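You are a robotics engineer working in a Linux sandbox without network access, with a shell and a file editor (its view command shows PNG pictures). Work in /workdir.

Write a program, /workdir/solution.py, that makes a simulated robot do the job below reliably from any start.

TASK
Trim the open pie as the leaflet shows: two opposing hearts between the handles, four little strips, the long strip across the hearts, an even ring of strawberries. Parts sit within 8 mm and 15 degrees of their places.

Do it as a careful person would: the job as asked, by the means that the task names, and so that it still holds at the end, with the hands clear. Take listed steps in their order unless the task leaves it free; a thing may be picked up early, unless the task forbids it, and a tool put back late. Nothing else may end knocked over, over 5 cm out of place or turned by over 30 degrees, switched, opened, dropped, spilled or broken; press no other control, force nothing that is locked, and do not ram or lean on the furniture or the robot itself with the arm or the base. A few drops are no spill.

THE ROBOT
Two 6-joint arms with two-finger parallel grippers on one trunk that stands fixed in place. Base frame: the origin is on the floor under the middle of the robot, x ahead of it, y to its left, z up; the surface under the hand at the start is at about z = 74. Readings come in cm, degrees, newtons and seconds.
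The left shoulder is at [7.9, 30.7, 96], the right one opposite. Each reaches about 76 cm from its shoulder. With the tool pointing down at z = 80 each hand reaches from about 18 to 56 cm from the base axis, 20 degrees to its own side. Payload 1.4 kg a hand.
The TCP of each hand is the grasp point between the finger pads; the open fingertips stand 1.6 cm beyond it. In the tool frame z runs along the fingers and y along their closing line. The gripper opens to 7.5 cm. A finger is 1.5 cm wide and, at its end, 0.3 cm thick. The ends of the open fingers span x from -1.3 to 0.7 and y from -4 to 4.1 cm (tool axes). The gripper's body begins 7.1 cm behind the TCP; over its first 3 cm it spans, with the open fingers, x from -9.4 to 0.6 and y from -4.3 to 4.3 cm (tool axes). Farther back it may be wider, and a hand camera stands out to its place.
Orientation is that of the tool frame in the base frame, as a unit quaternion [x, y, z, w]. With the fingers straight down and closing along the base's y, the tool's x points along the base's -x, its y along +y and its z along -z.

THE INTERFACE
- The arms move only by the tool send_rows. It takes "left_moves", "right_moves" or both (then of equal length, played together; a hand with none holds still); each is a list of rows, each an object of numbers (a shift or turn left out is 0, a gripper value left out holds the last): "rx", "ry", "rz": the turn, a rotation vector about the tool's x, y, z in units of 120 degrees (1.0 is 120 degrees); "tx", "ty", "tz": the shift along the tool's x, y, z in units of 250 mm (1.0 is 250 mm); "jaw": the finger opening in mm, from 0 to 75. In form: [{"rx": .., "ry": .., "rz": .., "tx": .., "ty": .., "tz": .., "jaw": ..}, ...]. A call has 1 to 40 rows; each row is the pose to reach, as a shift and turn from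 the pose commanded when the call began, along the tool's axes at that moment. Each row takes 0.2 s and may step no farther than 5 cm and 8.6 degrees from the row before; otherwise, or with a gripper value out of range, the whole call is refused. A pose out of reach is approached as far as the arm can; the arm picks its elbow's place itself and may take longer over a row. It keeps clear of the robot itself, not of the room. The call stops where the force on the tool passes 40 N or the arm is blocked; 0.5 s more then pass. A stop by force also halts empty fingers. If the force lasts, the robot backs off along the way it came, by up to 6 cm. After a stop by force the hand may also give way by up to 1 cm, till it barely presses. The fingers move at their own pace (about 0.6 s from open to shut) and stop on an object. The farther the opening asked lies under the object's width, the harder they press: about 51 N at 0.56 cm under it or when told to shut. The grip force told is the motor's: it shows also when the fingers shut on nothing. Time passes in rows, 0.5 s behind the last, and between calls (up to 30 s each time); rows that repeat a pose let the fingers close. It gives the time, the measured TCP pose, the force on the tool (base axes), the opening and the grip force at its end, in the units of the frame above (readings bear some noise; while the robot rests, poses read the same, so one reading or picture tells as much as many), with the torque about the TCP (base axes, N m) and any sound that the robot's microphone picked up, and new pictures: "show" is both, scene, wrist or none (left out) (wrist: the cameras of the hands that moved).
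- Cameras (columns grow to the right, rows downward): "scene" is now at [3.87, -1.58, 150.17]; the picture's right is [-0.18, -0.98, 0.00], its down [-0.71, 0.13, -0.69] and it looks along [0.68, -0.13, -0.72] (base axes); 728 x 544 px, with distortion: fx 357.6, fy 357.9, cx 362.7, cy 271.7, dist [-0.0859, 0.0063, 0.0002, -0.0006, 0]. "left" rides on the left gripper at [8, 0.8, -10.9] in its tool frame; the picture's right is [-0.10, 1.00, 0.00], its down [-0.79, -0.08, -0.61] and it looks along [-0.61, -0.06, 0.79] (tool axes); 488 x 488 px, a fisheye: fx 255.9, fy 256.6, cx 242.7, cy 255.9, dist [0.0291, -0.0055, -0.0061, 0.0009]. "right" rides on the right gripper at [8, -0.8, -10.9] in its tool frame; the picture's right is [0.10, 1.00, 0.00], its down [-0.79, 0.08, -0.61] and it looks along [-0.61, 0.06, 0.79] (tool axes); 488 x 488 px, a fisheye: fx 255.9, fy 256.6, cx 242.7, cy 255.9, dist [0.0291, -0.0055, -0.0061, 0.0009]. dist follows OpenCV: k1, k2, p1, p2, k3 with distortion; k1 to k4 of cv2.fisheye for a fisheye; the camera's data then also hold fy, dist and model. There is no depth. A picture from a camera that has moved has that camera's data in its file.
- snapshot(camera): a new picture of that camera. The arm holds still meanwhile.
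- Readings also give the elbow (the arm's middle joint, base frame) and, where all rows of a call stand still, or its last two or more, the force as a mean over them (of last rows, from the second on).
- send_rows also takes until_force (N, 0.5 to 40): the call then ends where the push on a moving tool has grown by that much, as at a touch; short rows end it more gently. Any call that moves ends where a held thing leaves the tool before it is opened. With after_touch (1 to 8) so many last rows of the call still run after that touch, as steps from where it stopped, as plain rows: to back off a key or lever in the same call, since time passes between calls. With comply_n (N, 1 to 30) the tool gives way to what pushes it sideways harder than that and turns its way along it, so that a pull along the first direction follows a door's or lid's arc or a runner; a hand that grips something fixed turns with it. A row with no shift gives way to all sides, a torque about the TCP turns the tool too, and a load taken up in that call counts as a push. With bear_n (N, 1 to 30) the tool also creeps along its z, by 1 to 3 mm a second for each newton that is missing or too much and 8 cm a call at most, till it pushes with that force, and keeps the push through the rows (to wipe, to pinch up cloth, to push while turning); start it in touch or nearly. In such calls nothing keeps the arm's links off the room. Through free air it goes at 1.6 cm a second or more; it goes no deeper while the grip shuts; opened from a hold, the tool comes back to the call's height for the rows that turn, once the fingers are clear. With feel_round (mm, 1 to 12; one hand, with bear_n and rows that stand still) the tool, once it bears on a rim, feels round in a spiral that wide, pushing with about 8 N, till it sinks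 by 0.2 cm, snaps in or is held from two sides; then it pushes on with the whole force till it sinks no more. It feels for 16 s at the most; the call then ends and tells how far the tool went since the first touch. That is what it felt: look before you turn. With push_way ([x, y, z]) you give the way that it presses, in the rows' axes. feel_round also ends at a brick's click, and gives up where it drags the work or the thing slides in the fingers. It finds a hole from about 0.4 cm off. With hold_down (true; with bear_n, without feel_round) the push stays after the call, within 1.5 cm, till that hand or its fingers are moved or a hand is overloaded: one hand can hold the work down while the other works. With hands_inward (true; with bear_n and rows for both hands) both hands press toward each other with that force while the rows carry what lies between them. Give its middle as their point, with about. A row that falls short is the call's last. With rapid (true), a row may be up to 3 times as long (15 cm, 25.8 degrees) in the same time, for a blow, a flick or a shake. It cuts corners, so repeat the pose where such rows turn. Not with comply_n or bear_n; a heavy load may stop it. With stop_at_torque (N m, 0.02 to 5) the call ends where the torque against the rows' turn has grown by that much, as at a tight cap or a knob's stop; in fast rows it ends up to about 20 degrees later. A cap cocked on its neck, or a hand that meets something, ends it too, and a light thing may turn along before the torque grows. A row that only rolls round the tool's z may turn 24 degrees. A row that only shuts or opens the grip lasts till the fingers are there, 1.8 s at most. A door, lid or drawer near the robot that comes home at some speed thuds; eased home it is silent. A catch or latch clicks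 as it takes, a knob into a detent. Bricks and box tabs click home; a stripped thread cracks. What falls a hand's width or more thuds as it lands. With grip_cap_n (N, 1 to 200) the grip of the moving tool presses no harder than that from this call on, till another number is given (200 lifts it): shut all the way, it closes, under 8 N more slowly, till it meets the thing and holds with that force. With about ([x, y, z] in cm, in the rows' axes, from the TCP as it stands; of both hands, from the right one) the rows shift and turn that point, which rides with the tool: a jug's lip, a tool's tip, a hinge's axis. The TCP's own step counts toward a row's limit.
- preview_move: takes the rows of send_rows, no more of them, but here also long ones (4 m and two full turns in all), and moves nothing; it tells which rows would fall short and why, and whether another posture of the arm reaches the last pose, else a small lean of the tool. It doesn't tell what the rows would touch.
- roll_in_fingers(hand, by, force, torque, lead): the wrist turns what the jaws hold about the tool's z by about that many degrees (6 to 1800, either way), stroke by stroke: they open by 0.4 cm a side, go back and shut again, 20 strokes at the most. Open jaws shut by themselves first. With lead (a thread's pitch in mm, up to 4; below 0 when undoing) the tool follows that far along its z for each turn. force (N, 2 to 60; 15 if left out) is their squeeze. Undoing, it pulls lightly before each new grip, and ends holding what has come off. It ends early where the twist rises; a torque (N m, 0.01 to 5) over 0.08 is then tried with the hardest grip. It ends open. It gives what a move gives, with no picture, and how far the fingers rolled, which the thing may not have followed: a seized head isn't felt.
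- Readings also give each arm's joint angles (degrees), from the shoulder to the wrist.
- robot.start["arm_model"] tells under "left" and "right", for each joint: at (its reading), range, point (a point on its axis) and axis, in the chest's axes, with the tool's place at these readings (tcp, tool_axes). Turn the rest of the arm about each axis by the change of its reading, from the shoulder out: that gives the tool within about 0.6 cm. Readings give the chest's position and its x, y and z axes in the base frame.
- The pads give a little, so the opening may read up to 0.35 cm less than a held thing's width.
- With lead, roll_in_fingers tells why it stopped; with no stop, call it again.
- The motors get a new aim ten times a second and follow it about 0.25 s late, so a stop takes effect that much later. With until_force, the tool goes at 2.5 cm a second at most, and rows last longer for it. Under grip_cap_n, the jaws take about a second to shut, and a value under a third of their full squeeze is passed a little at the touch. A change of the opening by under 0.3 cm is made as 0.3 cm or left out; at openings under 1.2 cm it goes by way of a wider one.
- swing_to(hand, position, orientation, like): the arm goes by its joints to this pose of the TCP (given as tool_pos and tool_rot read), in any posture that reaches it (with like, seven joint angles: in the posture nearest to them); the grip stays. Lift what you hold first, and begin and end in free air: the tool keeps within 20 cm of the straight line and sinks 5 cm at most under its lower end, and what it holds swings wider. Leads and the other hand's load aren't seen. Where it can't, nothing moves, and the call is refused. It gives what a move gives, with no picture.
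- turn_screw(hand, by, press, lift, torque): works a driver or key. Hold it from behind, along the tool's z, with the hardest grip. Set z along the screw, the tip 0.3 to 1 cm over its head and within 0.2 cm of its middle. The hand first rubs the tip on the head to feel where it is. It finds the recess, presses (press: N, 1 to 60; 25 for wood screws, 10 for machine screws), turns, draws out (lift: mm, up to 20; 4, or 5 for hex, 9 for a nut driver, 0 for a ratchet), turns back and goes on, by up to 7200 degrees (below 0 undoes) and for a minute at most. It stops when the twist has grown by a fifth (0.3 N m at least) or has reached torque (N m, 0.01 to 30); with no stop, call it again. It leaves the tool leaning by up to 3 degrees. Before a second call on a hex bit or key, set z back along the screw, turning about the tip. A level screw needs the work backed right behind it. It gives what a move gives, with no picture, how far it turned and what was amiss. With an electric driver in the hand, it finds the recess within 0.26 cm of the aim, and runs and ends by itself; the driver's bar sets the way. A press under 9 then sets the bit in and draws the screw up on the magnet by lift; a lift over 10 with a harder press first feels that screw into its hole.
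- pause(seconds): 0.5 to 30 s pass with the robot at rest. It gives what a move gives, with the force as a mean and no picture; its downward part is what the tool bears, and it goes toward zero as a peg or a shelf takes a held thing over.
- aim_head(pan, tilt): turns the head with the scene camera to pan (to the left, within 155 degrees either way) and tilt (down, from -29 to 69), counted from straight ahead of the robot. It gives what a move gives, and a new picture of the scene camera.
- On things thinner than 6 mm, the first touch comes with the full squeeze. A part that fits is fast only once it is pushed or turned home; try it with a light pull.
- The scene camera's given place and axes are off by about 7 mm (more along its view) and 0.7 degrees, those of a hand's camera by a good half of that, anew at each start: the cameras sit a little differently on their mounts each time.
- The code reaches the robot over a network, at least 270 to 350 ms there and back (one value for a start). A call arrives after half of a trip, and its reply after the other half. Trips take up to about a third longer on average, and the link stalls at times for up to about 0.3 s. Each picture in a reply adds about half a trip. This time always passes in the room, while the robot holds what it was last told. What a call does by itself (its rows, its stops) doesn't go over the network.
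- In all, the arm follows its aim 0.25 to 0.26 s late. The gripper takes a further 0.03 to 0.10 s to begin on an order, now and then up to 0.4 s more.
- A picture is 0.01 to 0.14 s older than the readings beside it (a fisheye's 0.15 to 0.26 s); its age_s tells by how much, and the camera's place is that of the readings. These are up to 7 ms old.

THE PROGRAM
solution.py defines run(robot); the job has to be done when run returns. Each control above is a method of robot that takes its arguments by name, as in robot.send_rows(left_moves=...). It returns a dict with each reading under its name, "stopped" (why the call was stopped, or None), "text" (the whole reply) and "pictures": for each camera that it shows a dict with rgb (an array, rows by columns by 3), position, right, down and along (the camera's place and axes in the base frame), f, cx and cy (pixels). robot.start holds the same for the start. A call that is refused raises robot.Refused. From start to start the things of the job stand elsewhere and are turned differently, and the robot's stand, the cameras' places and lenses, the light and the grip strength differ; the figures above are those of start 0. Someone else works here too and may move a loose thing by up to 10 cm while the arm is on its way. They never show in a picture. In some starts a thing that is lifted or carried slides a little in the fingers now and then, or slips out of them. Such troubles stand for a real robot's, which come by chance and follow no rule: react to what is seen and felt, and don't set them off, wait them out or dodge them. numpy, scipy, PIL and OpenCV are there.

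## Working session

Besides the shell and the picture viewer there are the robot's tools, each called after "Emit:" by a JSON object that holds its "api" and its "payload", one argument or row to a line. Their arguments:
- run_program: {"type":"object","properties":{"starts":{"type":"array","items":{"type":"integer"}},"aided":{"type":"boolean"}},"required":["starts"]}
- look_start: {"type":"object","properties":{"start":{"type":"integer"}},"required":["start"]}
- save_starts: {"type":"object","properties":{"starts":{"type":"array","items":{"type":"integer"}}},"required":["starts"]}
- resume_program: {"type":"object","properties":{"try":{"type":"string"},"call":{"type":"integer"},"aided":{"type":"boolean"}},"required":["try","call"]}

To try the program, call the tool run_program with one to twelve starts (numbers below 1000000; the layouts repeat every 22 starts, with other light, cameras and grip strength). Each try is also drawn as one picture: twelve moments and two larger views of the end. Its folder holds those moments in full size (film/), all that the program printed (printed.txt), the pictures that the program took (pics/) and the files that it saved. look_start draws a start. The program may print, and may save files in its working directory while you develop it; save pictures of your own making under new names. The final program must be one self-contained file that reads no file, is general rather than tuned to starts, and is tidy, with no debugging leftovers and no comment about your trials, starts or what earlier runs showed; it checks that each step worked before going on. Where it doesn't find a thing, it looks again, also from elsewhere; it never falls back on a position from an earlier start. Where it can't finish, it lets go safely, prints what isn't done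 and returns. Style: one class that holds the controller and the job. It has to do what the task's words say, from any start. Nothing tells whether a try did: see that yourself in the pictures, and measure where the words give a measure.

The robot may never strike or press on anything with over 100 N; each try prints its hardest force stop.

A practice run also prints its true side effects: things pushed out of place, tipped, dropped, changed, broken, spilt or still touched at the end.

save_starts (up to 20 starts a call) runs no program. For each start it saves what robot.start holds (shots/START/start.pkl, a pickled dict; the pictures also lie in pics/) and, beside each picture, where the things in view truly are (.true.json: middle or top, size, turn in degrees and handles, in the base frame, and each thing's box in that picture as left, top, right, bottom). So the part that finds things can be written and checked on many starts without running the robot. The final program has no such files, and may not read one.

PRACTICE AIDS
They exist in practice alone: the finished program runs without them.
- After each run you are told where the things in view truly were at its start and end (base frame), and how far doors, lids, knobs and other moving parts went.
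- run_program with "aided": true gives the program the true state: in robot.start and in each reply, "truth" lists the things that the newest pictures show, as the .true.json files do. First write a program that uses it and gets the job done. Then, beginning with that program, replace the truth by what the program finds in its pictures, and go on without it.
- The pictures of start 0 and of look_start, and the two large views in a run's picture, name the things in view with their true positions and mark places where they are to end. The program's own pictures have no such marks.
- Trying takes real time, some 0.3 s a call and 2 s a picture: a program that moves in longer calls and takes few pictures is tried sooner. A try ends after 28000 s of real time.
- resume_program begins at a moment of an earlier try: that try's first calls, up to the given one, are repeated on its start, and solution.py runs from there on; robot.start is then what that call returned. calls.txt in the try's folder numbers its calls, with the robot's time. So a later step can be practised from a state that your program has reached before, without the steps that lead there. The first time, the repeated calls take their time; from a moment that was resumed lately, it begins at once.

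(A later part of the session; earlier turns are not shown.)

```bash
cd /workdir && cat src/p3_move.py src/p4_plan.py | cut -c1-130
```

```text
    # ---- Moving ----

    def call(self, control, **arguments):
        """Use one of the robot's controls, and keep its readings."""
        before = {hand: self.joints(hand)[0] for hand in HANDS}
        self.reading = getattr(self.robot, control)(**arguments)
        for hand, arm in self.arms.items():
            arm.lean = np.clip(arm.lean + (self.joints(hand)[0] - before[hand]) / BACKLASH, -1, 1)

    def swing(self, hand, q):
        """Go by the robot's own means. After that it is known which pose the next rows count from."""
        pose = shift(arm_base(hand)) @ forward(q)
        self.call("swing_to", hand=hand, position=pose[:3, 3].tolist(),
                  orientation=Rotation.from_matrix(pose[:3, :3]).as_quat().tolist())
        self.arms[hand].command, self.arms[hand].in_step = q, not self.reading["stopped"]

    def with_lead(self, hand, path, push):
        """What to ask of the joints so that they follow a path in spite of their friction and of a push
        that the tool is to exert. Also gives the way in which each joint moves last, if it clearly does."""
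        arm, steps = self.arms[hand], np.diff(path, axis=0)
        ways = np.sign(steps) * (abs(steps) > 0.002) * (np.ptp(path, axis=0) > 0.08)
        ways[0] = ways[1]
        levers = (forward(path[-1] + np.eye(6))[:, :3, 3] - forward(path[-1])[:3, 3]) * np.degrees(0.01)
        middle = arm.sag + levers @ push / STIFFNESS
        lead, last, asked = arm.command - path[0], np.zeros(6), []
        for q, way in zip(path[1:], ways):
            last = np.where(way == 0, last, way)
            wanted = np.where(last == 0, np.clip(lead, middle - arm.lag, middle + arm.lag), middle + last * arm.lag)
            lead = lead + np.clip(wanted - lead, -0.75, 0.75)
            asked.append(q + lead)
        return np.array(asked), last * (last * (path[-1] - path[len(path) // 2]) > 0.1)

    def send(self, paths, jaw=None, look=False, pace=1.0, pushes=None):
        """Lead the arms along paths of joint readings, easing in and out."""
        paths = {hand: np.vstack([self.joints(hand), path]) for hand, path in paths.items()}
        steps = np.array([unrigid(inverse(forward(path[:-1])) @ forward(path[1:])) for path in paths.values()])
        turns = np.array([abs(np.diff(path, axis=0)).max(1) for path in paths.values()])
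        effort = np.max([length(steps[..., :3]) / 2.8, length(steps[..., 3:]) / 5.8, turns / 8.0], (0, 1)) / pace
        run = np.r_[0, np.cumsum(effort + 1e-6)]
        legs = int(run[-1] / 20) + 1
        count = int(run[-1] / legs) + 3
        speed = np.r_[0, 0, np.minimum(np.minimum(np.arange(count), np.arange(count)[::-1]) + 1, 3), 0]
        for leg in range(legs):
            pictured = look and leg == legs - 1
            at = (leg + np.cumsum(np.r_[speed, [0] * pictured]) / speed.sum()) * run[-1] / legs
            moves, asked, ways = {}, {}, {}
            for hand, path in paths.items():
                part = np.transpose([np.interp(at, run, joint) for joint in path.T])
                asked[hand], ways[hand] = self.with_lead(hand, part, pushes[hand] if pushes else np.zeros(3))
                rows = unrigid(inverse(forward(self.arms[hand].command)) @ forward(asked[hand])) / ROW_UNITS
                grip = {} if jaw is None else {"jaw": 10.0 * jaw}
                moves[hand + "_moves"] = [dict(zip(ROW_KEYS, row.tolist()), **grip) for row in rows]
            self.call("send_rows", **moves, show="wrist" if pictured else "none")
            for hand in paths:
                self.note_arrival(hand, asked[hand][-1], ways[hand] * (pushes is None))
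            if self.mishap():
                raise Trouble(self.mishap())
        for hand in paths if look else ():
            self.study(self.make_view(hand, self.reading["pictures"][hand]))

    def mishap(self):
        return self.reading["stopped"] or "out of reach" in self.reading["text"] and "a pose was out of reach"

    def note_arrival(self, hand, asked, way):
        """Keep track of the commanded pose, and learn how far the joints trail it."""
        arm, q = self.arms[hand], self.joints(hand)
        arm.command, arm.parked = asked, False
        if self.mishap():
            arm.command, arm.in_step = q + arm.sag, False
        elif q[2] > 20:
            error = np.clip(asked - q - arm.sag - way * arm.lag, -0.4, 0.4) * (way != 0)
            arm.sag += 0.2 * error
            arm.lag = np.clip(arm.lag + 0.1 * error * way, 0.5 * FRICTION_LAG, 2.5 * FRICTION_LAG)

    def set_jaw(self, hand, opening):
        self.call("send_rows", **{hand + "_moves": [{"jaw": 10.0 * min(opening, 7.5)}] * 2}, show="none")
        self.note_arrival(hand, self.arms[hand].command, np.zeros(6))

    def feels_grip(self, hand, least):
        """Whether the fingers press with this force. Where one reading leaves a doubt, up to three are taken."""
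        forces = [self.reading[hand + "_grip_force"]]
        while len(forces) < 3 and abs(np.mean(forces) - least) < 0.3:
            self.call("pause", seconds=0.5)
            forces.append(self.reading[hand + "_grip_force"])
        return np.mean(forces) > least

    def pinch(self, hand, hold):
        """Take hold of soft food: one shortest step from just beside it, and from a little nearer if that is loose.

        Fingers that are held back from the opening asked press on, so less is asked than the step that they make.
        """
        for attempt in range(4):
            if attempt:
                self.set_jaw(hand, hold.jaw)
            self.set_jaw(hand, max(hold.width - 0.1 - 0.07 * attempt, 1.07 - 0.025 * attempt) + JAW_STEP)
            start = self.jaw(hand)
            rounded_up = start - NARROW > 0.6 * JAW_STEP
            self.set_jaw(hand, max(start - 0.72 * JAW_STEP, NARROW) if rounded_up else start - JAW_STEP + 0.03)
            self.call("pause", seconds=0.5)
            if self.feels_grip(hand, 0.5):
                return True
        return False

    def line(self, hand, pose):
        """The joints' path for a straight move to a pose."""
        start, parts = self.tool_pose(hand), np.linspace(0, 1, 9)[1:, None]
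        path = self.joints_for(hand, start @ rigid(parts * unrigid(inverse(start) @ pose)))
        swivel = path[-1, 0] - self.joints(hand)[0]
        path[:, 0] += parts[:, 0] * BACKLASH * (np.sign(swivel) - self.arms[hand].lean) * (abs(swivel) > 0.08)
        return np.clip(path, JOINT_LOW - 2, JOINT_HIGH + 2)

    def reach(self, hand, pose, **options):
        self.send({hand: self.line(hand, pose)}, pace=0.5, **options)

    def settle(self, hand, pose):
        """Go straight to a pose, and make up for what the joints fall short by."""
        for within in (0.18, 0.2, 0.25, 0.3):
            self.reach(hand, pose)
            miss = self.tool_pose(hand)[:3, 3] - pose[:3, 3]
            if length(miss) < within:
                break
        if length(miss / [0.6, 0.6, 1.0]) > 1:
            raise Trouble("the hand fell short of its aim")

    def come_down(self, hand, target, above):
        """Stop just short of a pose until the hand's camera confirms the aim, then go down to it."""
        for _ in range(3):
            self.reach(hand, backed(target(), above), look=True)
            if length(self.tool_pose(hand)[:2, 3] - backed(target(), above)[:2, 3]) < 0.4:
                break
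        self.settle(hand, target())

    def hover(self, hand, pose, **options):
        self.travel(hand, self.joints_for(hand, backed(pose, HOVER)), look=True, **options)

    def rise(self, hand, **options):
        self.reach(hand, backed(self.tool_pose(hand), HOVER), **options)

    def travel(self, hand, q, **options):
        """Go to other joint readings, in an arc that is high enough to clear what lies between."""
        arm = self.arms[hand]
        if not arm.in_step:
            with contextlib.suppress(self.robot.Refused):
                self.swing(hand, self.joints(hand))
        points = np.vstack(hand_points(max(self.jaw(hand), options.get("jaw", 0.0))))
        if arm.held:
            points = np.vstack([points, apply(arm.held.seat, SHAPES[arm.held.thing.kind])])
        heights, parts = self.heights()[-1], np.linspace(0, 1, 25)[1:, None]
        straight = self.joints(hand) + parts * (np.clip(q, JOINT_LOW, JOINT_HIGH) - self.joints(hand))
        arc = np.minimum(1.5 * np.sin(np.pi * parts), 1) * [0, -1, 0, 0, 0, 0]

        def risk(lift):
            room = clearance(apply(self.tool_pose(hand, straight + lift * arc), points), heights)
            return np.sum(np.maximum(2.0 - room, 0) ** 2) + 0.3 * lift

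        self.send({hand: straight + min((0, 2, 4, 7, 10, 14, 19, 25), key=risk) * arc}, **options)

    def park(self, hands=HANDS):
        for hand in hands:
            arm, q = self.arms[hand], PARKED * [SIDE[hand], 1, 1, 1, 1, 1]
            if self.looks == 0:
                self.swing(hand, q)
            elif not arm.parked:
                self.travel(hand, q)
            arm.parked = True

    def make_way_for(self, hand):
        self.park(other for other in HANDS if other != hand)

    # ---- Looking about ----

    def survey(self, pan, tilt):
        self.park()
        self.call("aim_head", pan=pan, tilt=tilt)
        self.spread[self.head, self.head] += (0.15 * HEAD_SPREAD) ** 2
        view = self.make_view("scene", self.reading["pictures"]["scene"])
        self.study(view)
        return view

    def look_at(self, hand, spot, twist=0.0):
        """Take a close picture of a spot from a safe height."""
        aside, tilt, distance = combinations([0, -20, 20, -45, 45], np.arange(-20, 55, 7), [10, 13, 16, 20, 25, 32, 40])
        heading = bearing(spot - arm_base(hand)) + twist + aside
        tools = shift(spot) @ hand_turn(heading, tilt) @ shift(np.c_[0 * tilt - 1.5, 0 * tilt, -distance])
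        costs = self.awkwardness(hand, tools) + distance / 8 + abs(aside) / 40
        costs[clearance(apply(tools, np.vstack(hand_points(4.0))), np.maximum(self.heights()[-1], CRUST)) < 4] = np.inf
        if np.isfinite(costs.min()):
            self.make_way_for(hand)
            self.attempt(self.travel, hand, self.joints_for(hand, tools[np.argmin(costs)]), jaw=5.0, look=True)

    @staticmethod
    def reaches(spots):
        """How far out each arm has to reach for these spots."""
        return [length((spots - arm_base(hand))[..., :2]) for hand in HANDS]

    def nearer_hand(self, spot):
        return HANDS[np.argmin(self.reaches(spot))]

    def look_closely(self, things, twists=(0.0, 40.0)):
        for thing in [thing for thing in things if thing.origin is not None][:3]:
            for twist in twists:
                self.look_at(self.nearer_hand(self.position(thing)), self.position(thing), twist)

    def missing(self):
        return [thing for thing in (self.pie, *self.parts) if thing.lost]

    def search(self):
        """Seek the lost things: where they were last, then from the head, then all over the table."""
        self.look_closely(self.missing(), twists=[0.0])
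        for aim in HEAD_AIMS:
            if self.missing():
                self.survey(*aim)
        for thing in self.missing():
            thing.sought = True
        self.look_closely(self.missing(), twists=[45.0, -45.0])
        for y, x in zip(*combinations(np.arange(-70.0, 45.0, 22.0), [40.0, 62.0])):
            spot = np.array([x, y, BOARD])
            if self.missing() and self.table[cells(spot)]:
                self.look_at(self.nearer_hand(spot), spot)

    def keep_track(self):
        """Whatever has gone missing may now be in the way, so it is sought at once."""
        if not all(thing.sought for thing in self.missing()):
            self.search()

    def get_bearings(self):
        """Map the table, and let each hand's camera see the things from several sides to learn its errors."""
        self.park()
        self.call("aim_head", pan=HEAD_AIMS[0][0], tilt=HEAD_AIMS[0][1])
        view = self.make_view("scene", self.reading["pictures"]["scene"])
        self.map_table(view)
        self.study(view)
        if self.pie.lost:
            self.search()
        if self.pie.lost:
            raise Trouble("the pie was not found")
        for hand in HANDS:
            spots = [self.position(self.pie) + [0, 0, FILLING - TABLE]]
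            others = [self.position(part) for part in self.resting() if self.nearer_hand(self.position(part)) == hand]
            for twist in (0.0, 45.0, -45.0, 0.0, 30.0):
                self.look_at(hand, spots[-1], twist)
                spots.append(max(others + spots[:1], key=lambda spot: length(spot - np.array(spots)).min()))
        self.map_table(self.survey(*HEAD_AIMS[0]))

    # ---- Planning ----

    def heights(self, without=(), only=None, margins=MARGINS):
        """Maps of how high things stand, each grown by one of the margins."""
        heights = np.where(self.clutter, np.float32(CLUTTER), self.ground) if only is None else 0 * self.ground
        if only is None and self.pie.origin is not None:
            pie = self.pose(self.pie)
            for shape, top in ((HANDLE_SHAPES[0], HANDLE), (HANDLE_SHAPES[1], HANDLE), (SHAPES["pie"], CRUST),
                               (revolved([(0.0, 11.4)], 48), CRUST - 0.4), (revolved([(0.0, 11.0)], 48), FILLING)):
                draw(heights, apply(pie, shape), top)
        parts = [part for part in (self.resting() if only is None else only) if part not in without and not part.lost]
        for points in sorted(map(self.corners, parts), key=lambda points: points[:, Z].max()):
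            draw(heights, points, points[:, Z].max())
        return [cv2.dilate(heights, disc(margin / CELL)) for margin in margins]

    def awkwardness(self, hand, tools):
        """A cost for each tool pose, from the joints' nearness to their ends; infinite if out of reach."""
        q = self.joints_for(hand, tools)
        room = np.minimum(q - JOINT_LOW, JOINT_HIGH - q)
        room[..., 2] = np.minimum(room[..., 2], q[..., 2] + self.arm_errors(hand, self.state)[1][2] - STRAIGHTEST - 0.1)
        tilt = np.degrees(np.arccos(np.clip(-tools[..., Z, Z], -1, 1)))
        cramped = np.sum(np.maximum(1 - room / JOINT_COMFORT, 0) ** 2, -1)
        stretched = np.maximum(1 - room[..., 2] / (STRETCHED - STRAIGHTEST), 0)
        costs = 1.5 * cramped + 4.0 * stretched + (tilt / 45) ** 2 + (q[..., 5] / 180) ** 2
        platform = length(np.maximum(apply(tools, HAND_CORNERS)[..., ::2] - PLATFORM_EDGE, 0)).min(-1) - PLATFORM_ROOM
        return np.where(np.minimum(room.min(-1), platform) > 0, costs + np.maximum(1 - platform / 3, 0), np.inf)

    def pose_costs(self, hand, tools, jaw, maps):
        """How hard it is for the hand to come down to each of these poses; infinite where it can't."""
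        costs = self.awkwardness(hand, tools)
        able = np.isfinite(costs)
        if able.any():
            ends, body = (apply(tools[able], points) for points in hand_points(jaw))
            blocked = (clearance(ends, maps[0]) < -0.1) | (clearance(body, maps[2]) < 0.25)
            tight = (0.7 * (clearance(ends, maps[1]) < -0.1) + 0.2 * (clearance(ends, maps[2]) < -0.1)
                     + np.maximum(1.5 - clearance(body, maps[2]), 0))
            above = np.minimum(self.awkwardness(hand, backed(tools[able], HOVER)),
                               self.awkwardness(hand, backed(tools[able], HOVER / 2)) + 2.0)
            costs[able] = np.where(blocked, np.inf, np.maximum(costs[able], above) + tight)
        return costs

    def hold_costs(self, hand, holds, poses, maps):
        """The cost of each hold for each of a thing's poses."""
        return np.array([hold.cost + self.pose_costs(hand, poses @ hold.tool, hold.jaw, maps) for hold in holds])

    def free_spots(self, thing, lean):
        """Poses in which a thing could be put down for a while: by spot, by turn, and all those alike."""
        taken = self.heights(without=[thing])[0] > BOARD + 0.1
        edges = cv2.morphologyEx(self.ground, cv2.MORPH_GRADIENT, disc(1)) > 0
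        room = CELL * ndimage.distance_transform_edt(self.table & ~taken & ~self.reserved)
        level = CELL * ndimage.distance_transform_edt(~edges)
        size = length(SHAPES[thing.kind][:, :2]).max()
        spots = np.c_[tuple(combinations(np.arange(31.0, 62.0, 3.5), np.arange(-58.0, 45.0, 3.5)))]
        spots = spots[(room[cells(spots)] > size + 2.8) & (level[cells(spots)] > size + 1.0)]
        spots = spots[np.argsort(length(spots - self.position(thing)[:2]))][::len(spots) // 60 + 1]
        yaws = np.arange(0, 360 if lean else SYMMETRY[thing.kind], 15.0)
        poses = np.array([resting_pose(thing.kind, spot, self.ground[cells(spot)], yaws, lean) for spot in spots])
        poses = poses.reshape(-1, 4, 4)
        return poses[:, None] if lean else alike(thing.kind, poses)

    def plan(self, thing, goals, relay=False, holds=None):
        """The best move that brings a thing to one of the goals or, with relay, to a spot on the way there."""
        lying = self.is_lying(thing)
        holds, maps = holds or holds_for(thing.kind, lying), self.heights(without=[thing])
        starts, ends = alike(thing.kind, self.pose(thing)), goals[None]
        take = {hand: self.hold_costs(hand, holds, starts, maps) for hand in HANDS}
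        if not goals.size or not np.isfinite(list(take.values())).any():
            return None
        if relay:
            ends = self.free_spots(thing, LYING_TILT * lying)
        put = {hand: np.full((len(holds),) + ends.shape[:2], np.inf) for hand in HANDS}
        onward = np.full(len(ends), np.inf if relay else 0.0)
        for hand in HANDS if ends.size else ():
            finish = self.hold_costs(hand, holds, goals, maps).min(1) if relay else np.full(len(holds), np.inf)
            useful = np.flatnonzero(np.isfinite(np.minimum(take[hand].min(1), finish)))
            if len(useful):
                put[hand][useful] = self.hold_costs(hand, [holds[k] for k in useful], ends, maps)
            onward = np.minimum(onward, (put[hand].min(2) + finish[:, None]).min(0) + RELAY_COST)
        outlying = np.min(self.reaches(ends[..., :3, 3]), 0) - 46.0
        carry = 0.015 * length(ends[..., :3, 3] - self.position(thing)) + 0.06 * np.maximum(outlying, 0)
        variety = min(thing.setbacks, 3) * np.random.default_rng(thing.setbacks).random(len(holds))
        best = None
        for hand in HANDS if ends.size else ():
            costs = (take[hand].min(1) + variety)[:, None, None] + put[hand] + onward[:, None] + carry
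            k, end, like = np.unravel_index(np.argmin(costs), costs.shape)
            if np.isfinite(costs[k, end, like]) and (best is None or costs[k, end, like] + thing.setbacks < best.cost):
                best = Record(thing=thing, hand=hand, hold=holds[k], start=starts[np.argmin(take[hand][k])],
                              goal=ends[end, like], cost=costs[k, end, like] + thing.setbacks)
        return best

    def best_move(self, things, goals_of):
        """The easiest move that brings one of the things to its goals, or nearer to them."""
        moves = [self.plan(thing, goals_of(thing)) for thing in things]
        cheapest = min((move.cost for move in moves if move), default=np.inf)
        for thing in sorted(things, key=lambda thing: thing.setbacks) if cheapest > RELAY_COST + 2 else ():
            moves.append(self.plan(thing, goals_of(thing), relay=True))
            if moves[-1]:
                break
        return min(filter(None, moves), key=lambda move: move.cost, default=None)

    def plan_stroke(self, berry):
        """The best way to draw a far berry nearer, with the side of the shut fingers laid on its top."""
        spot, points = self.position(berry), self.corners(berry)
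        hand, top = self.nearer_hand(spot), points[points[:, Z] > points[:, Z].max() - 0.05].mean(0)
        aside, tilt, side, beyond, stroke = combinations(np.arange(-30, 31, 5), [66, 69, 72], [-1, 1],
                                                         [0.7, 1.2, 2.0], [2.5, 5.0])
        heading, maps = bearing(spot - arm_base(hand)) + aside, self.heights(without=[berry])
        tools = (shift(top) @ hand_turn(heading, tilt, 90.0 * side)
                 @ shift(np.c_[0 * side + 0.1, side * (0.3 + 0.26 * beyond), beyond - 1.6]))
        ways = shift(-stroke[:, None] * turn(Z, heading)[:, :3, X])
        costs = np.maximum(*(self.pose_costs(hand, poses, 0.0, maps) for poses in (tools, ways @ tools)))
        costs[clearance(apply(ways, points), maps[0]) < -0.3] = np.inf
        costs += abs(aside) / 20 - beyond - stroke / 2
        best = np.argmin(costs)
        if np.isfinite(costs[best]):
            return Record(thing=berry, hand=hand, hold=None, tool=shift(-spot) @ tools[best], way=ways[best])
        return None

    def move_aside(self, things):
        """The easiest move that takes one of the things to a free spot; for a berry any hold will do."""
        for thing in sorted(things, key=lambda thing: (thing.setbacks, self.position(thing)[X])):
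            spots = self.free_spots(thing, LYING_TILT * self.is_lying(thing)).reshape(-1, 4, 4)
            move = self.plan(thing, spots)
            if move is None and thing.kind == "berry":
                holds = rough_holds(self.is_lying(thing))
                costs = self.hold_costs(self.nearer_hand(self.position(thing)), holds,
                                        alike("berry", self.pose(thing)), self.heights(without=[thing]))
                move = self.plan(thing, spots, holds=[holds[k] for k in np.argsort(costs.min(1))[:20]])
            if move:
                return move
        return None
```

```bash
cd /workdir && cat src/p5_job.py
```

```text
    # ---- Handling the parts ----

    def pick(self, move):
        """Take a thing in the planned hold, steering by the hand's camera."""
        hand, thing, hold = move.hand, move.thing, move.hold

        def target():
            pose = max(alike(thing.kind, self.pose(thing)), key=lambda pose: np.sum(pose[:3, :3] * move.start[:3, :3]))
            change = unrigid(inverse(move.start) @ pose)
            if thing.lost or length(change[:3]) > 1.5 or length(change[3:]) > 20:
                raise Trouble(f"a {thing.kind} is not where it was")
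            return pose @ hold.tool

        def cost(jaw, margins=MARGINS):
            return self.pose_costs(hand, target()[None], jaw, self.heights([thing], margins=margins))[0]

        self.make_way_for(hand)
        jaw = hold.jaw + WIDER * (cost(hold.jaw + WIDER) < cost(hold.jaw) + 0.5)
        self.hover(hand, target(), jaw=jaw)
        if not np.isfinite(cost(jaw - 0.3, LEAST_MARGINS)):
            raise Trouble(f"there is no room to take a {thing.kind} this way")
        self.come_down(hand, target, 2.5 if thing.kind == "berry" else 1.5)
        if not self.pinch(hand, hold):
            self.suppose(thing, self.pose(thing), [0.5, 0.5, 0.05, 0.3, 0.3, 10.0])
            thing.lost = True
            self.set_jaw(hand, jaw)
            raise Trouble(f"the fingers did not get a {thing.kind} properly")
        seat = rigid(unrigid(inverse(self.tool_pose(hand)) @ target()) * [1, 0, 1, 0, 1, 0]) @ inverse(hold.tool)
        squashed = apply(seat, SHAPES[thing.kind]) * [1, min(self.jaw(hand) / hold.width, 1), 1]
        self.arms[hand].held = Record(thing=thing, hold=hold, seat=seat, shape=apply(inverse(seat), squashed),
                                      source=target() @ inverse(hold.tool))
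        self.suppose(thing, seat, SEATED, hand)
        thing.place, thing.unlikely = None, 0.0
        self.rise(hand, look=True)

    def check_grip(self, hand):
        held = self.arms[hand].held
        if held.thing.seen < self.looks and not self.feels_grip(hand, 0.25):
            self.let_go(hand, spread=(1.5, 30.0))
            held.thing.lost = True
            raise Trouble(f"a {held.thing.kind} slipped out of the fingers")

    def let_go(self, hand, spread=(0.3, 5.0)):
        held = self.arms[hand].held
        pose, self.arms[hand].held = self.pose(held.thing), None
        self.suppose_resting(held.thing, pose[:3, 3], self.yaw(held.thing, pose),
                             held.thing.kind == "berry" and pose[Z, Z] < 0.8, spread)
        self.set_jaw(hand, held.hold.jaw)

    def put(self, hand, goal):
        """Set the held thing down in a pose, steering by the hand's camera. A pose on the pie rides with it."""
        held, pie, on_pie = self.arms[hand].held, self.pose(self.pie), self.on_pie(goal[:3, 3])

        def target():
            self.check_grip(hand)
            wanted = self.pose(self.pie) @ inverse(pie) @ goal if on_pie else goal
            if on_pie and (self.pie.lost or length(wanted[:3, 3] - goal[:3, 3]) > 2.0):
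                raise Trouble("the pie is not where it was")
            if clearance(apply(wanted, 0.7 * SHAPES[held.thing.kind]), self.heights()[0]) < -0.2:
                raise Trouble(f"there is no room to put down a {held.thing.kind}")
            tool, seat = wanted @ held.hold.tool, self.local_pose(held.thing)
            if held.thing.kind != "berry":
                tool = turn(Z, -unrigid(tool @ seat @ inverse(wanted))[3 + Z]) @ tool
            return raised(shift(wanted[:3, 3] - (tool @ seat)[:3, 3]) @ tool, 0.05)

        self.hover(hand, target())
        self.come_down(hand, target, 1.2)
        self.let_go(hand)
        self.rise(hand, look=True)

    def put_away(self, hand):
        """Set the held thing down on the easiest free spot, or else where it came from."""
        held = self.arms[hand].held
        leans = (0.0, RIGHTING_LEAN, LYING_TILT) if held.thing.kind == "berry" else (0.0,)
        poses = np.vstack([self.free_spots(held.thing, lean).reshape(-1, 4, 4) for lean in leans] + [held.source[None]])
        costs = self.pose_costs(hand, poses @ held.hold.tool, held.hold.jaw, self.heights())
        costs += 0.02 * length(poses[:, :3, 3] - self.position(held.thing))
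        costs[-1] = 100.0
        self.put(hand, poses[np.argmin(costs)])

    def put_below(self, hand):
        """Set the held thing down on whatever is under it."""
        thing, tool = self.arms[hand].held.thing, self.tool_pose(hand)
        points = np.vstack([apply(tool, np.vstack(hand_points(self.jaw(hand)))), self.corners(thing)])
        try:
            self.reach(hand, raised(tool, 0.2 - clearance(points, self.heights()[0])))
        finally:
            self.let_go(hand, spread=(1.5, 30.0))

    def recover(self, hand):
        """After trouble: get the hand up and empty."""
        for put_down in (self.put_away, self.put_away, self.put_below, None):
            try:
                if not self.arms[hand].in_step and self.joints(hand)[2] < STRETCHED:
                    self.swing(hand, self.joints(hand) + ELBOW_BEND)
                if self.arms[hand].held:
                    self.check_grip(hand)
                tips = apply(self.tool_pose(hand), hand_points(self.jaw(hand))[0])
                if clearance(tips, self.heights()[0]) < HOVER / 2:
                    self.rise(hand, look=True)
                if not self.arms[hand].held:
                    return
                put_down(hand)
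            except (Trouble, self.robot.Refused) as trouble:
                print("Trouble:", trouble)

    def draw_nearer(self, move):
        """Slide a berry toward the robot under a light touch; the soft arm gives way by what it is sent too low."""
        hand, berry, start = move.hand, move.thing, self.position(move.thing)

        def target():
            if berry.lost or length(self.position(berry) - start) > 1.5:
                raise Trouble("a berry is not where it was")
            return shift(self.position(berry)) @ move.tool

        self.make_way_for(hand)
        self.hover(hand, target(), jaw=3.0)
        self.reach(hand, raised(target(), 2.0), look=True)
        self.reach(hand, raised(target(), 0.7), jaw=0.0)
        pressed = raised(target(), -1.8)
        self.reach(hand, pressed)
        self.suppose_resting(berry, start + 0.7 * move.way[:3, 3], self.yaw(berry), self.is_lying(berry))
        berry.lost = True
        self.send({hand: self.line(hand, move.way @ pressed)}, pace=0.2)
        self.reach(hand, raised(self.tool_pose(hand), 3.0))
        self.rise(hand, look=True, jaw=4.0)
        if berry.lost or length(self.position(berry) - start) < 1.0:
            raise Trouble("a berry did not come nearer")

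    def attempt(self, step, *arguments, **options):
        """Do a step, and tell whether it worked. If not, the hands end up empty and clear."""
        try:
            step(*arguments, **options)
        except (Trouble, self.robot.Refused) as trouble:
            print("Trouble:", trouble)
            for hand in HANDS:
                self.recover(hand)
            return False
        return True

    def carry_out(self, move):
        if move.hold is None:
            worked = self.attempt(self.draw_nearer, move)
        else:
            worked = self.attempt(self.pick, move) and self.attempt(self.put, move.hand, move.goal)
        move.thing.setbacks += not worked

    # ---- Sliding the pie ----

    def pie_frame(self):
        """The pie's pose with y along its handles and x away from the robot. Distances count along this x."""
        return max(self.pose(self.pie) @ turn(Z, np.array([90.0, 270.0])), key=lambda pose: pose[X, X])

    def hooks(self, distance):
        """Poses in the pie's frame in which the shut fingers stand by the handles, to slide it by a distance."""
        frame, way, hooks = self.pie_frame(), np.sign(distance), {}
        maps = self.heights(without=[part for part in self.parts if not self.is_on_pie(part)])
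        steepest = 54.0 if min(self.reaches(frame[:3, 3])) < 51 else 66.0
        inward, tilt, deep = combinations(np.arange(0.0, 50.0, 8.0), np.arange(38.0, steepest, 3.0), [0, 1])
        along = frame @ shift(np.linspace(0.0, 1.0, 5)[:, None, None] * [distance + way * HOOK_GAP, 0, 0])
        body, boards = hand_points(0.0)[1], cv2.dilate(self.ground, disc(MARGINS[1] / CELL))
        for hand in HANDS:
            tools = (shift([-way * (3.05 + HOOK_GAP), SIDE[hand] * (14.4 - 0.1 * way), HANDLE - TABLE - 0.2])
                     @ hand_turn(-SIDE[hand] * inward, tilt) @ shift(-HOOK_TOUCH[way][deep]))
            costs = sum(self.awkwardness(hand, raised(along[[0, -1]] @ tools, above)).sum(0) for above in (0.0, HOVER))
            room = np.minimum(clearance(apply(frame @ tools, body), maps[0]),
                              clearance(apply(along @ tools, body), boards).min(0) - 0.3)
            costs += np.where(room < -0.15, np.inf, (inward / 30) ** 2 - 3 * deep + np.maximum(tilt - 53, 0) / 2)
            if not np.isfinite(costs.min()):
                return None
            hooks[hand] = tools[np.argmin(costs)]
        return hooks

    def is_on_pie(self, part):
        return part.origin is not None and self.on_pie(self.position(part))

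    def swept(self, distance, hooks):
        """The points that the pie, and the hands that slide it, pass through."""
        pie = [revolved([(0.0, 11.2), (1.6, 12.1), (3.2, 12.9)], 90), apply(turn(Z, 90), np.vstack(HANDLE_SHAPES))]
        hands = [apply(hook, np.vstack(hand_points(0.0))) for hook in hooks.values()]
        along = self.pie_frame() @ shift(np.linspace(0.2, 1.0, 30)[:, None] * [distance, 0, 0])
        return np.vstack([*apply(along, np.vstack(pie + hands)), apply(self.pie_frame(), np.vstack(hands))])

    def in_the_way(self, distance, hooks):
        swept = self.swept(distance, hooks)
        return [part for part in self.resting() if not part.lost and not self.is_on_pie(part)
                and clearance(swept, self.heights(only=[part])[1]) < 0.3]

    def slide_pie(self, distance):
        """Pull or push the pie with a finger at each handle."""
        hooks, way = self.hooks(distance), np.sign(distance)
        self.park()
        for hand in HANDS:
            self.hover(hand, self.pie_frame() @ hooks[hand], jaw=3.0)
            self.set_jaw(hand, 0.0)
        if self.pie.lost or self.in_the_way(distance, hooks):
            raise Trouble("the pie's way is not clear")
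        for hand in HANDS:
            self.come_down(hand, lambda: self.pie_frame() @ hooks[hand], 3.0)
        frame, before = self.pie_frame(), self.pose(self.pie)
        self.home = before[:3, 3] if self.home is None else self.home
        try:
            self.drag(frame, hooks, way, abs(distance) + HOOK_GAP)
        finally:
            done = max(way * self.hook_shifts(frame, hooks)[X].mean() - HOOK_GAP, 0.0)
            self.suppose(self.pie, shift(way * done * frame[:3, X]) @ before, [1.0, 1.0, 0.02, 0.02, 0.02, 5.0])
            self.take_along(before)
            for clear in ([0.0, 0.0, 0.0], -way * HOOK_GAP * frame[:3, X], [0.0, 0.0, HOVER]):
                self.send({hand: self.line(hand, shift(clear) @ self.tool_pose(hand)) for hand in HANDS}, pace=0.5)

    def hook_shifts(self, frame, hooks):
        """How far the hands are from their hooks: ahead, to the left, and up."""
        return np.transpose([(inverse(frame) @ self.tool_pose(hand) - hooks[hand])[:3, 3] for hand in HANDS])

    def drag(self, frame, hooks, way, distance):
        """Go in short steps, each with just the force that it takes, but stop before a finger leaves its handle."""
        forces, sideways, got, step, stalls = np.zeros(2), np.zeros(2), np.zeros(2), HOOK_GAP, 0
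        start = shifts = self.hook_shifts(frame, hooks)
        while got.mean() < distance - 0.5 and stalls < 3 and abs(shifts - start)[Y:].max() < 0.95:
            aims = np.minimum(0.7 * got + 0.3 * got.mean() + step, distance)
            paths = {hand: self.line(hand, frame @ shift([way * aim, 0, 0]) @ hooks[hand])
                     for hand, aim in zip(HANDS, aims)}
            inward = 0.3 * (way > 0) * forces * [-SIDE[hand] for hand in HANDS]
            pushes = np.c_[way * forces, sideways + inward, -2.0 * np.maximum(shifts[Z] - 0.5, 0)] @ frame[:3, :3].T
            self.send(paths, pace=0.25, pushes=dict(zip(HANDS, pushes)))
            shifts = self.hook_shifts(frame, hooks)
            progress, got = np.mean(way * shifts[X] - got), way * shifts[X]
            stalls = (stalls + 1) * (progress < 0.3 and forces.max() == SLIDE_FORCE)
            forces = np.clip(forces + np.clip(3.0 * (aims - got), -1.5, 2.0), 0.0, SLIDE_FORCE)
            sideways = np.clip(sideways - 1.2 * shifts[Y], -2.0, 2.0)
            step = np.clip(2.0 * progress, 0.8, 2.0)

    def way_to_work(self):
        """How far the pie should come so that both hands can work all over it, as far as the boards allow."""
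        frame = self.pie_frame()
        boards = cv2.dilate(self.ground, disc(1.2 / CELL))
        for pull in np.arange(28.0):
            middle, further = apply(frame, np.array([[-pull, 0, 0], [-pull - 1, 0, 0]]))
            front = further[:2] + circle(11.0, 72)[20:53]
            if max(self.reaches(middle)) < 52 or further[X] < 41 or boards[cells(front)].max() > TABLE + 0.1:
                break
        return -pull if pull > 3 else 0.0

    def way_home(self):
        """How far the pie should go to stand where it stood, or a little short of that."""
        push = 0.0 if self.home is None else apply(inverse(self.pie_frame()), self.home[None])[0, X]
        return push - 1.0 if push > 3.0 else 0.0

    def clear_way(self, wanted):
        """Move aside what stands in the pie's way. Gives how far it can then be slid."""
        for _ in range(12):
            self.keep_track()
            whole = 0.0 if self.pie.lost else wanted()
            distance = next((part for part in (whole, np.clip(whole, -5.0, 5.0)) if part and self.hooks(part)), 0.0)
            if not distance:
                break
            hooks, lane = self.hooks(distance), np.zeros(MAP_SHAPE, np.uint8)
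            draw(lane, self.swept(distance, hooks), 1)
            self.reserved, blockers = lane > 0, self.in_the_way(distance, hooks)
            if not blockers:
                return distance
            move = self.move_aside(blockers)
            if move is None:
                break
            self.carry_out(move)
        return 0.0

    def move_pie(self, wanted):
        """Slide the pie in as many goes as it takes; wanted tells what is left of the way."""
        for _ in range(6):
            distance = self.clear_way(wanted)
            if not distance:
                break
            self.attempt(self.slide_pie, distance)
            self.pie.lost = True
            self.survey(*HEAD_AIMS[0])
        self.reserved[:] = False

    # ---- The job ----

    def goals(self, index):
        """The poses that are right for a place of the design."""
        kind, along, across, yaw = DESIGN[index]
        pie = self.pose(self.pie)
        floor = FILLING + PASTRY_THICKNESS * (kind == "long strip")
        return alike(kind, resting_pose(kind, (pie @ [along, across, 0, 1])[:2], floor, bearing(pie[:3, X]) + yaw))

    def miss(self, part, index):
        """How far a part is from a place: in cm, and in degrees."""
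        errors = unrigid(inverse(self.goals(index)) @ self.pose(part))
        angle = 90.0 * self.is_lying(part) if part.kind == "berry" else length(errors[:, 3:]).min()
        return length(errors[0, :3]), angle

    def open_places(self, leeway=1.12):
        """Match the parts that lie right with their places, and give the places that are left, in their order.

        A part that has been found right once has some leeway, as has one that gives trouble.
        """
        for part in self.resting():
            slack, part.place = max(1.0 if part.place is None else leeway, 1.3 * (part.setbacks > 3)), None
            for index in (index for index, (kind, *_) in enumerate(DESIGN) if kind == part.kind and not part.lost):
                distance, angle = self.miss(part, index)
                if distance < AIMED_MISS[0] * slack and angle < AIMED_MISS[1] * slack:
                    part.place = index
        places = set(range(len(DESIGN))) - {part.place for part in self.parts}
        kinds = [kind for kind, *_ in DESIGN]
        return sorted(places, key=lambda index: (kinds.index(kinds[index]), -self.goals(index)[0, X, 3]))

    def next_move(self, places):
        """The move that best serves the first of the open places, or another of its kind."""
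        kind = DESIGN[places[0]][0]
        loose = [part for part in self.resting() if part.place is None and not part.lost]
        parts = [part for part in loose if part.kind == kind]
        strays = [part for part in loose if self.is_on_pie(part)]
        if any(part.kind != kind for part in strays):
            return self.move_aside(strays)
        parts = strays or parts
        far = [part for part in parts if kind == "berry" and min(self.reaches(self.position(part))) > FAR]
        standing = [part for part in parts if not self.is_lying(part) and part not in far]
        places = [index for index in places if DESIGN[index][0] == kind]
        if strays:
            places.sort(key=lambda index: self.miss(strays[0], index)[0])
        for leans in ([0.0], [-10.0, 10.0]) if kind.endswith("strip") else ([0.0],):
            for index in places[:3] if standing else ():
                goals = (self.goals(index)[:, None] @ turn(X, np.array(leans))).reshape(-1, 4, 4)
                move = self.best_move(standing, lambda part: raised(goals, leans[-1] / 100))
                if move:
                    return move
        lying = [part for part in parts if self.is_lying(part)]
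        move = self.best_move(lying, lambda part: self.free_spots(part, RIGHTING_LEAN)[:, 0])
        for berry in () if move else far:
            if berry.setbacks % 4 < 3 and not self.is_lying(berry):
                move = move or self.plan_stroke(berry)
        if move is None:
            neighbours = [other for other in loose if other not in parts
                          and any(length(self.position(other) - self.position(part)) < 8 for part in parts)]
            move = self.move_aside([part for part in parts + neighbours if part.setbacks < 8])
            for berry in parts if kind == "berry" and not strays else ():
                move = move or berry.setbacks < 8 and self.plan_stroke(berry)
            if move:
                move.thing.setbacks += 1
        return move

    def trim(self):
        """Fill the open places one by one, until a last look finds them all filled."""
        checked, searches = False, 0
        for _ in range(70):
            self.keep_track()
            places = self.open_places()
            move = self.next_move(places) if places and not self.pie.lost else None
            if move:
                self.carry_out(move)
                checked = False
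            elif not places and not checked:
                self.inspect()
                checked = True
            elif places and searches < 4:
                stuck = [part for part in self.resting() if part.kind == DESIGN[places[0]][0] and part.place is None]
                self.look_closely(stuck)
                self.unclutter(stuck)
                self.search()
                searches += 1
            else:
                break

    def inspect(self):
        middle = self.position(self.pie) + [0, 0, FILLING - TABLE]
        for twist in (-30.0, 30.0):
            self.look_at(self.nearer_hand(middle), middle, twist)
        self.look_closely([part for part in self.resting() if part.unlikely > 0.5], twists=(-40.0, 40.0))

    def work(self):
        """Bring the pie near, trim it, and put it back."""
        if self.open_places(LAST_LEEWAY):
            self.move_pie(self.way_to_work)
            self.trim()
        self.move_pie(self.way_home)
        self.inspect()

    def run(self):
        self.attempt(self.get_bearings)
        for _ in range(3):
            if self.pie.origin is None or self.attempt(self.work) and not self.open_places(LAST_LEEWAY):
                break
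        self.attempt(self.park)
        left = range(len(DESIGN)) if self.pie.origin is None else self.open_places(LAST_LEEWAY)
        print("Not done: " + ", ".join(DESIGN[index][0] for index in left) if left else "The pie is trimmed.")


def run(robot):
    PieTrimmer(robot).run()
```

```bash
cd /workdir && cat dev/lg.sh; dev/lg.sh 046_start8 | tail -60 | cut -c1-190
```

```text
#!/bin/bash
# lg.sh RUN [pattern] : short log
f=$(ls -d /workdir/runs/*$1 | tail -1)/log.txt
grep -E "${2:-PICK|PUT|RAKE|Trouble|SEARCH|SLID| grip |Not done|The pie}" $f | sed 's/array//g; s/  */ /g; s/\[ /[/g; s/ \]/]/g; s/; the commanded pose is now the measured one//' | cut -c1-${3:-170}
 20 88.7 SEARCH berry16
 21 96.1 PICK heart1 right cost 0.5 at [40.22 -4.42 75.21] to [51. -32.03 78.7] tilt 2/2 slant 0.01 w 4.30 jaw 5.0 q [37. 49. 69. 56. -0. 8.]
 29 118.4 grip True w4.30 450/1 421/4 (421/9)
 35 134.4 PUT heart1 seen [51.05 -32.11 78.71] yaw -91 off [0.06 -0.09 0.01] miss 1 0.08 0 true [51.0, -32.2, 78.7] yaw -90.0 tilt 0
 35 134.4 PICK heart0 right cost 1.0 at [44.04 3.17 75.2] to [50.97 -37.83 78.7] tilt 13/14 slant 0.01 w 4.30 jaw 5.0 q [43. 61. 46. 63. -12. -55.]
 43 151.7 grip True w4.30 452/1 422/9 (422/12)
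 51 173.9 PUT heart0 seen [50.76 -37.86 78.72] yaw 89 off [-0.21 -0.03 0.02] miss 0 0.23 0 true [50.7, -38.0, 78.7] yaw 90.0 tilt 0
 51 173.9 PICK little_strip5 right cost 1.3 at [31.04 -3.35 75.2] to [55.92 -32.23 78.7] tilt 14/14 slant -0.01 w 3.60 jaw 4.3 q [49. 30. 103. 29. -4. -17.]
 62 196.2 grip True w3.60 383/0 354/3 (354/0) 422/1 373/0 345/4 (345/8)
 69 214.7 PUT little_strip5 seen [55.75 -32.13 78.7] yaw -61 off [-0.18 0.1 0.] miss 4 0.20 1 true [55.6, -32.2, 78.7] yaw -60.0 tilt 0
 69 214.7 PICK little_strip3 right cost 1.2 at [33.17 0.89 75.21] to [55.86 -37.72 78.7] tilt 15/14 slant -0.02 w 3.60 jaw 4.3 q [51. 37. 91. 33. -1. -8.]
 81 237.9 grip True w3.60 385/0 356/3 (356/1) 426/0 376/1 347/9 (347/11)
 87 255.2 PUT little_strip3 seen [55.87 -37.76 78.72] yaw -119 off [0. -0.04 0.02] miss 2 0.05 0 true [55.9, -37.8, 78.7] yaw -118.0 tilt 0
 87 255.2 PICK little_strip4 right cost 0.6 at [35.28 5.12 75.22] to [46.18 -32.09 78.7] tilt 2/2 slant -0.01 w 3.60 jaw 4.3 q [53. 58. 52. 64. -1. -14.]
 94 271.2 grip True w3.60 377/1 348/7 (348/12)
100 288.2 PUT little_strip4 seen [46.13 -32.08 78.71] yaw -120 off [-0.05 0.01 0.01] miss 5 0.05 0 true [46.1, -32.2, 78.7] yaw -119.0 tilt 0
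100 288.2 PICK little_strip2 right cost 1.7 at [38.13 10.34 75.24] to [46.11 -37.59 78.7] tilt 16/18 slant -0.05 w 3.60 jaw 4.3 q [54. 65. 38. 70. 15. 67.]
110 309.4 grip True w3.60 378/0 350/7 (350/12)
117 328.8 PUT little_strip2 seen [45.94 -37.7 78.71] yaw -61 off [-0.17 -0.12 0.01] miss 3 0.22 0 true [45.9, -37.9, 78.7] yaw -61.0 tilt 0
117 328.8 PICK long_strip6 right cost 0.8 at [32.01 -9.46 75.2] to [51.03 -34.9 79.5] tilt 2/2 slant -0.01 w 1.10 jaw 1.8 q [32. 33. 101. 44. -2. 57.]
129 350.6 grip True w1.10 139/0 110/3 (110/1) 179/0 129/0 101/16 (101/15)
135 367.0 PUT long_strip6 UNSEEN [51.13 -34.96 79.5] yaw -91 off [0.1 -0.06 0.] miss 6 0.12 0 true [51.1, -35.0, 79.5] yaw -91.0 tilt 0
135 367.0 PICK berry8 right cost 1.4 at [34.53 -44.53 75.65] to [59.61 -32.22 80.] tilt 18/18 slant 0.01 w 2.79 jaw 3.5 q [-28. 23. 119. 18. 5. 16.]
141 381.5 grip True w2.79 302/0 274/6 (274/13)
148 399.5 PUT berry8 seen [59.56 -32.13 80.] yaw 15 off [-0.05 0.09 0.] miss 15 0.10 0 true [59.6, -32.1, 80.0] yaw 137.0 tilt 0
148 399.5 PICK berry11 right cost 2.5 at [55.23 -54.47 76.48] to [59.54 -37.78 80.] tilt 29/30 slant 0.03 w 2.79 jaw 3.5 q [-26. 54. 61. 33. 8. 17.]
158 419.7 grip True w2.79 304/0 274/1 (274/2) 345/0 294/0 267/12 (267/18)
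164 435.7 PUT berry11 seen [59.45 -37.91 79.99] yaw 14 off [-0.09 -0.13 -0.01] miss 14 0.17 0 true [59.4, -37.9, 80.0] yaw 0.0 tilt 0
164 435.7 PICK berry14 right cost 1.6 at [38.85 -57.64 76.48] to [56.39 -27.67 80.] tilt 2/2 slant -0.01 w 2.79 jaw 3.5 q [-42. 53. 62. 60. 1. 3.]
170 450.8 grip True w2.79 296/0 269/20 (269/21)
176 467.3 PUT berry14 UNSEEN [56.39 -27.67 80.] yaw 0 off [0. 0. -0.2] miss 16 0.00 0 true [55.4, -26.4, 79.5] yaw -142.0 tilt 106
176 467.3 PICK berry12 right cost 2.4 at [26.36 -59.23 75.66] to [56.21 -42.22 80.] tilt 2/2 slant -0.01 w 2.79 jaw 3.5 q [-57. 40. 88. 46. 2. 3.]
184 485.6 grip True w2.79 299/0 270/6 (270/5)
194 508.0 PUT berry12 seen [56.25 -42.29 80.] yaw -121 off [0.04 -0.06 -0.] miss 13 0.03 0 true [56.2, -42.3, 80.0] yaw -165.0 tilt 0
194 508.0 PICK berry14 right cost 1.6 at [56.11 -26.8 80.03] to [56.43 -27.75 80.] tilt 6/6 slant 0.00 w 2.79 jaw 3.5 q [6. 60. 39. 73. -5. -54.]
203 531.6 grip True w2.79 322/151 322/149 (322/150)
209 547.0 PUT berry14 seen [56.23 -18.85 75.21] yaw 38 lying off [-0.2 8.89 -4.79] true [55.9, -28.0, 84.3] yaw -111.0 tilt 101
209 547.0 PICK berry9 right cost 1.6 at [28.16 -34.3 75.62] to [56.44 -27.75 80.] tilt 2/2 slant 0.00 w 2.79 jaw 3.5 q [-17. 17. 128. 29. 2. 27.]
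216 566.0 grip True w2.79 295/0 269/21 (269/22)
Trouble: the hand fell short of its aim
234 612.2 PUT berry9 seen [37.1 -20.06 75.69] yaw 30 off [-0.9 -0.56 -0.01] true [36.9, -20.4, 75.7] yaw 133.0 tilt 0
235 615.1 PICK berry13 right cost 1.6 at [28.39 -65.93 75.66] to [56.5 -27.74 80.] tilt 1/2 slant 0.00 w 2.79 jaw 3.5 q [-60. 54. 62. 60. 1. 0.]
243 634.9 grip True w2.79 296/1 270/21 (270/18)
253 661.8 PUT berry13 seen [56.55 -28.04 79.99] yaw 89 off [0.05 -0.3 -0.01] miss 16 0.33 0 true [56.3, -28.0, 80.0] yaw -75.0 tilt 0
255 672.4 SEARCH
257 680.9 SEARCH
259 689.3 SEARCH
259 689.3 PICK berry14 right cost 9.1 at [55.7 -31.03 79.53] lying to [41.5 -58. 76.01] tilt 52/52 slant 0.00 w 3.71 jaw 4.6 q [-12. 36. 98. 4. -37. -36.]
273 713.7 grip True w3.71 389/0 359/1 (359/1) 459/0 389/2 359/1 (359/1) 459/0 380/0 350/11 (350/16)
279 731.4 PUT berry14 seen [41.46 -58. 76.] yaw 29 lying off [-0.04 -0. -0.01] true [41.7, -58.0, 76.0] yaw 132.0 tilt 107
281 740.4 SEARCH
```

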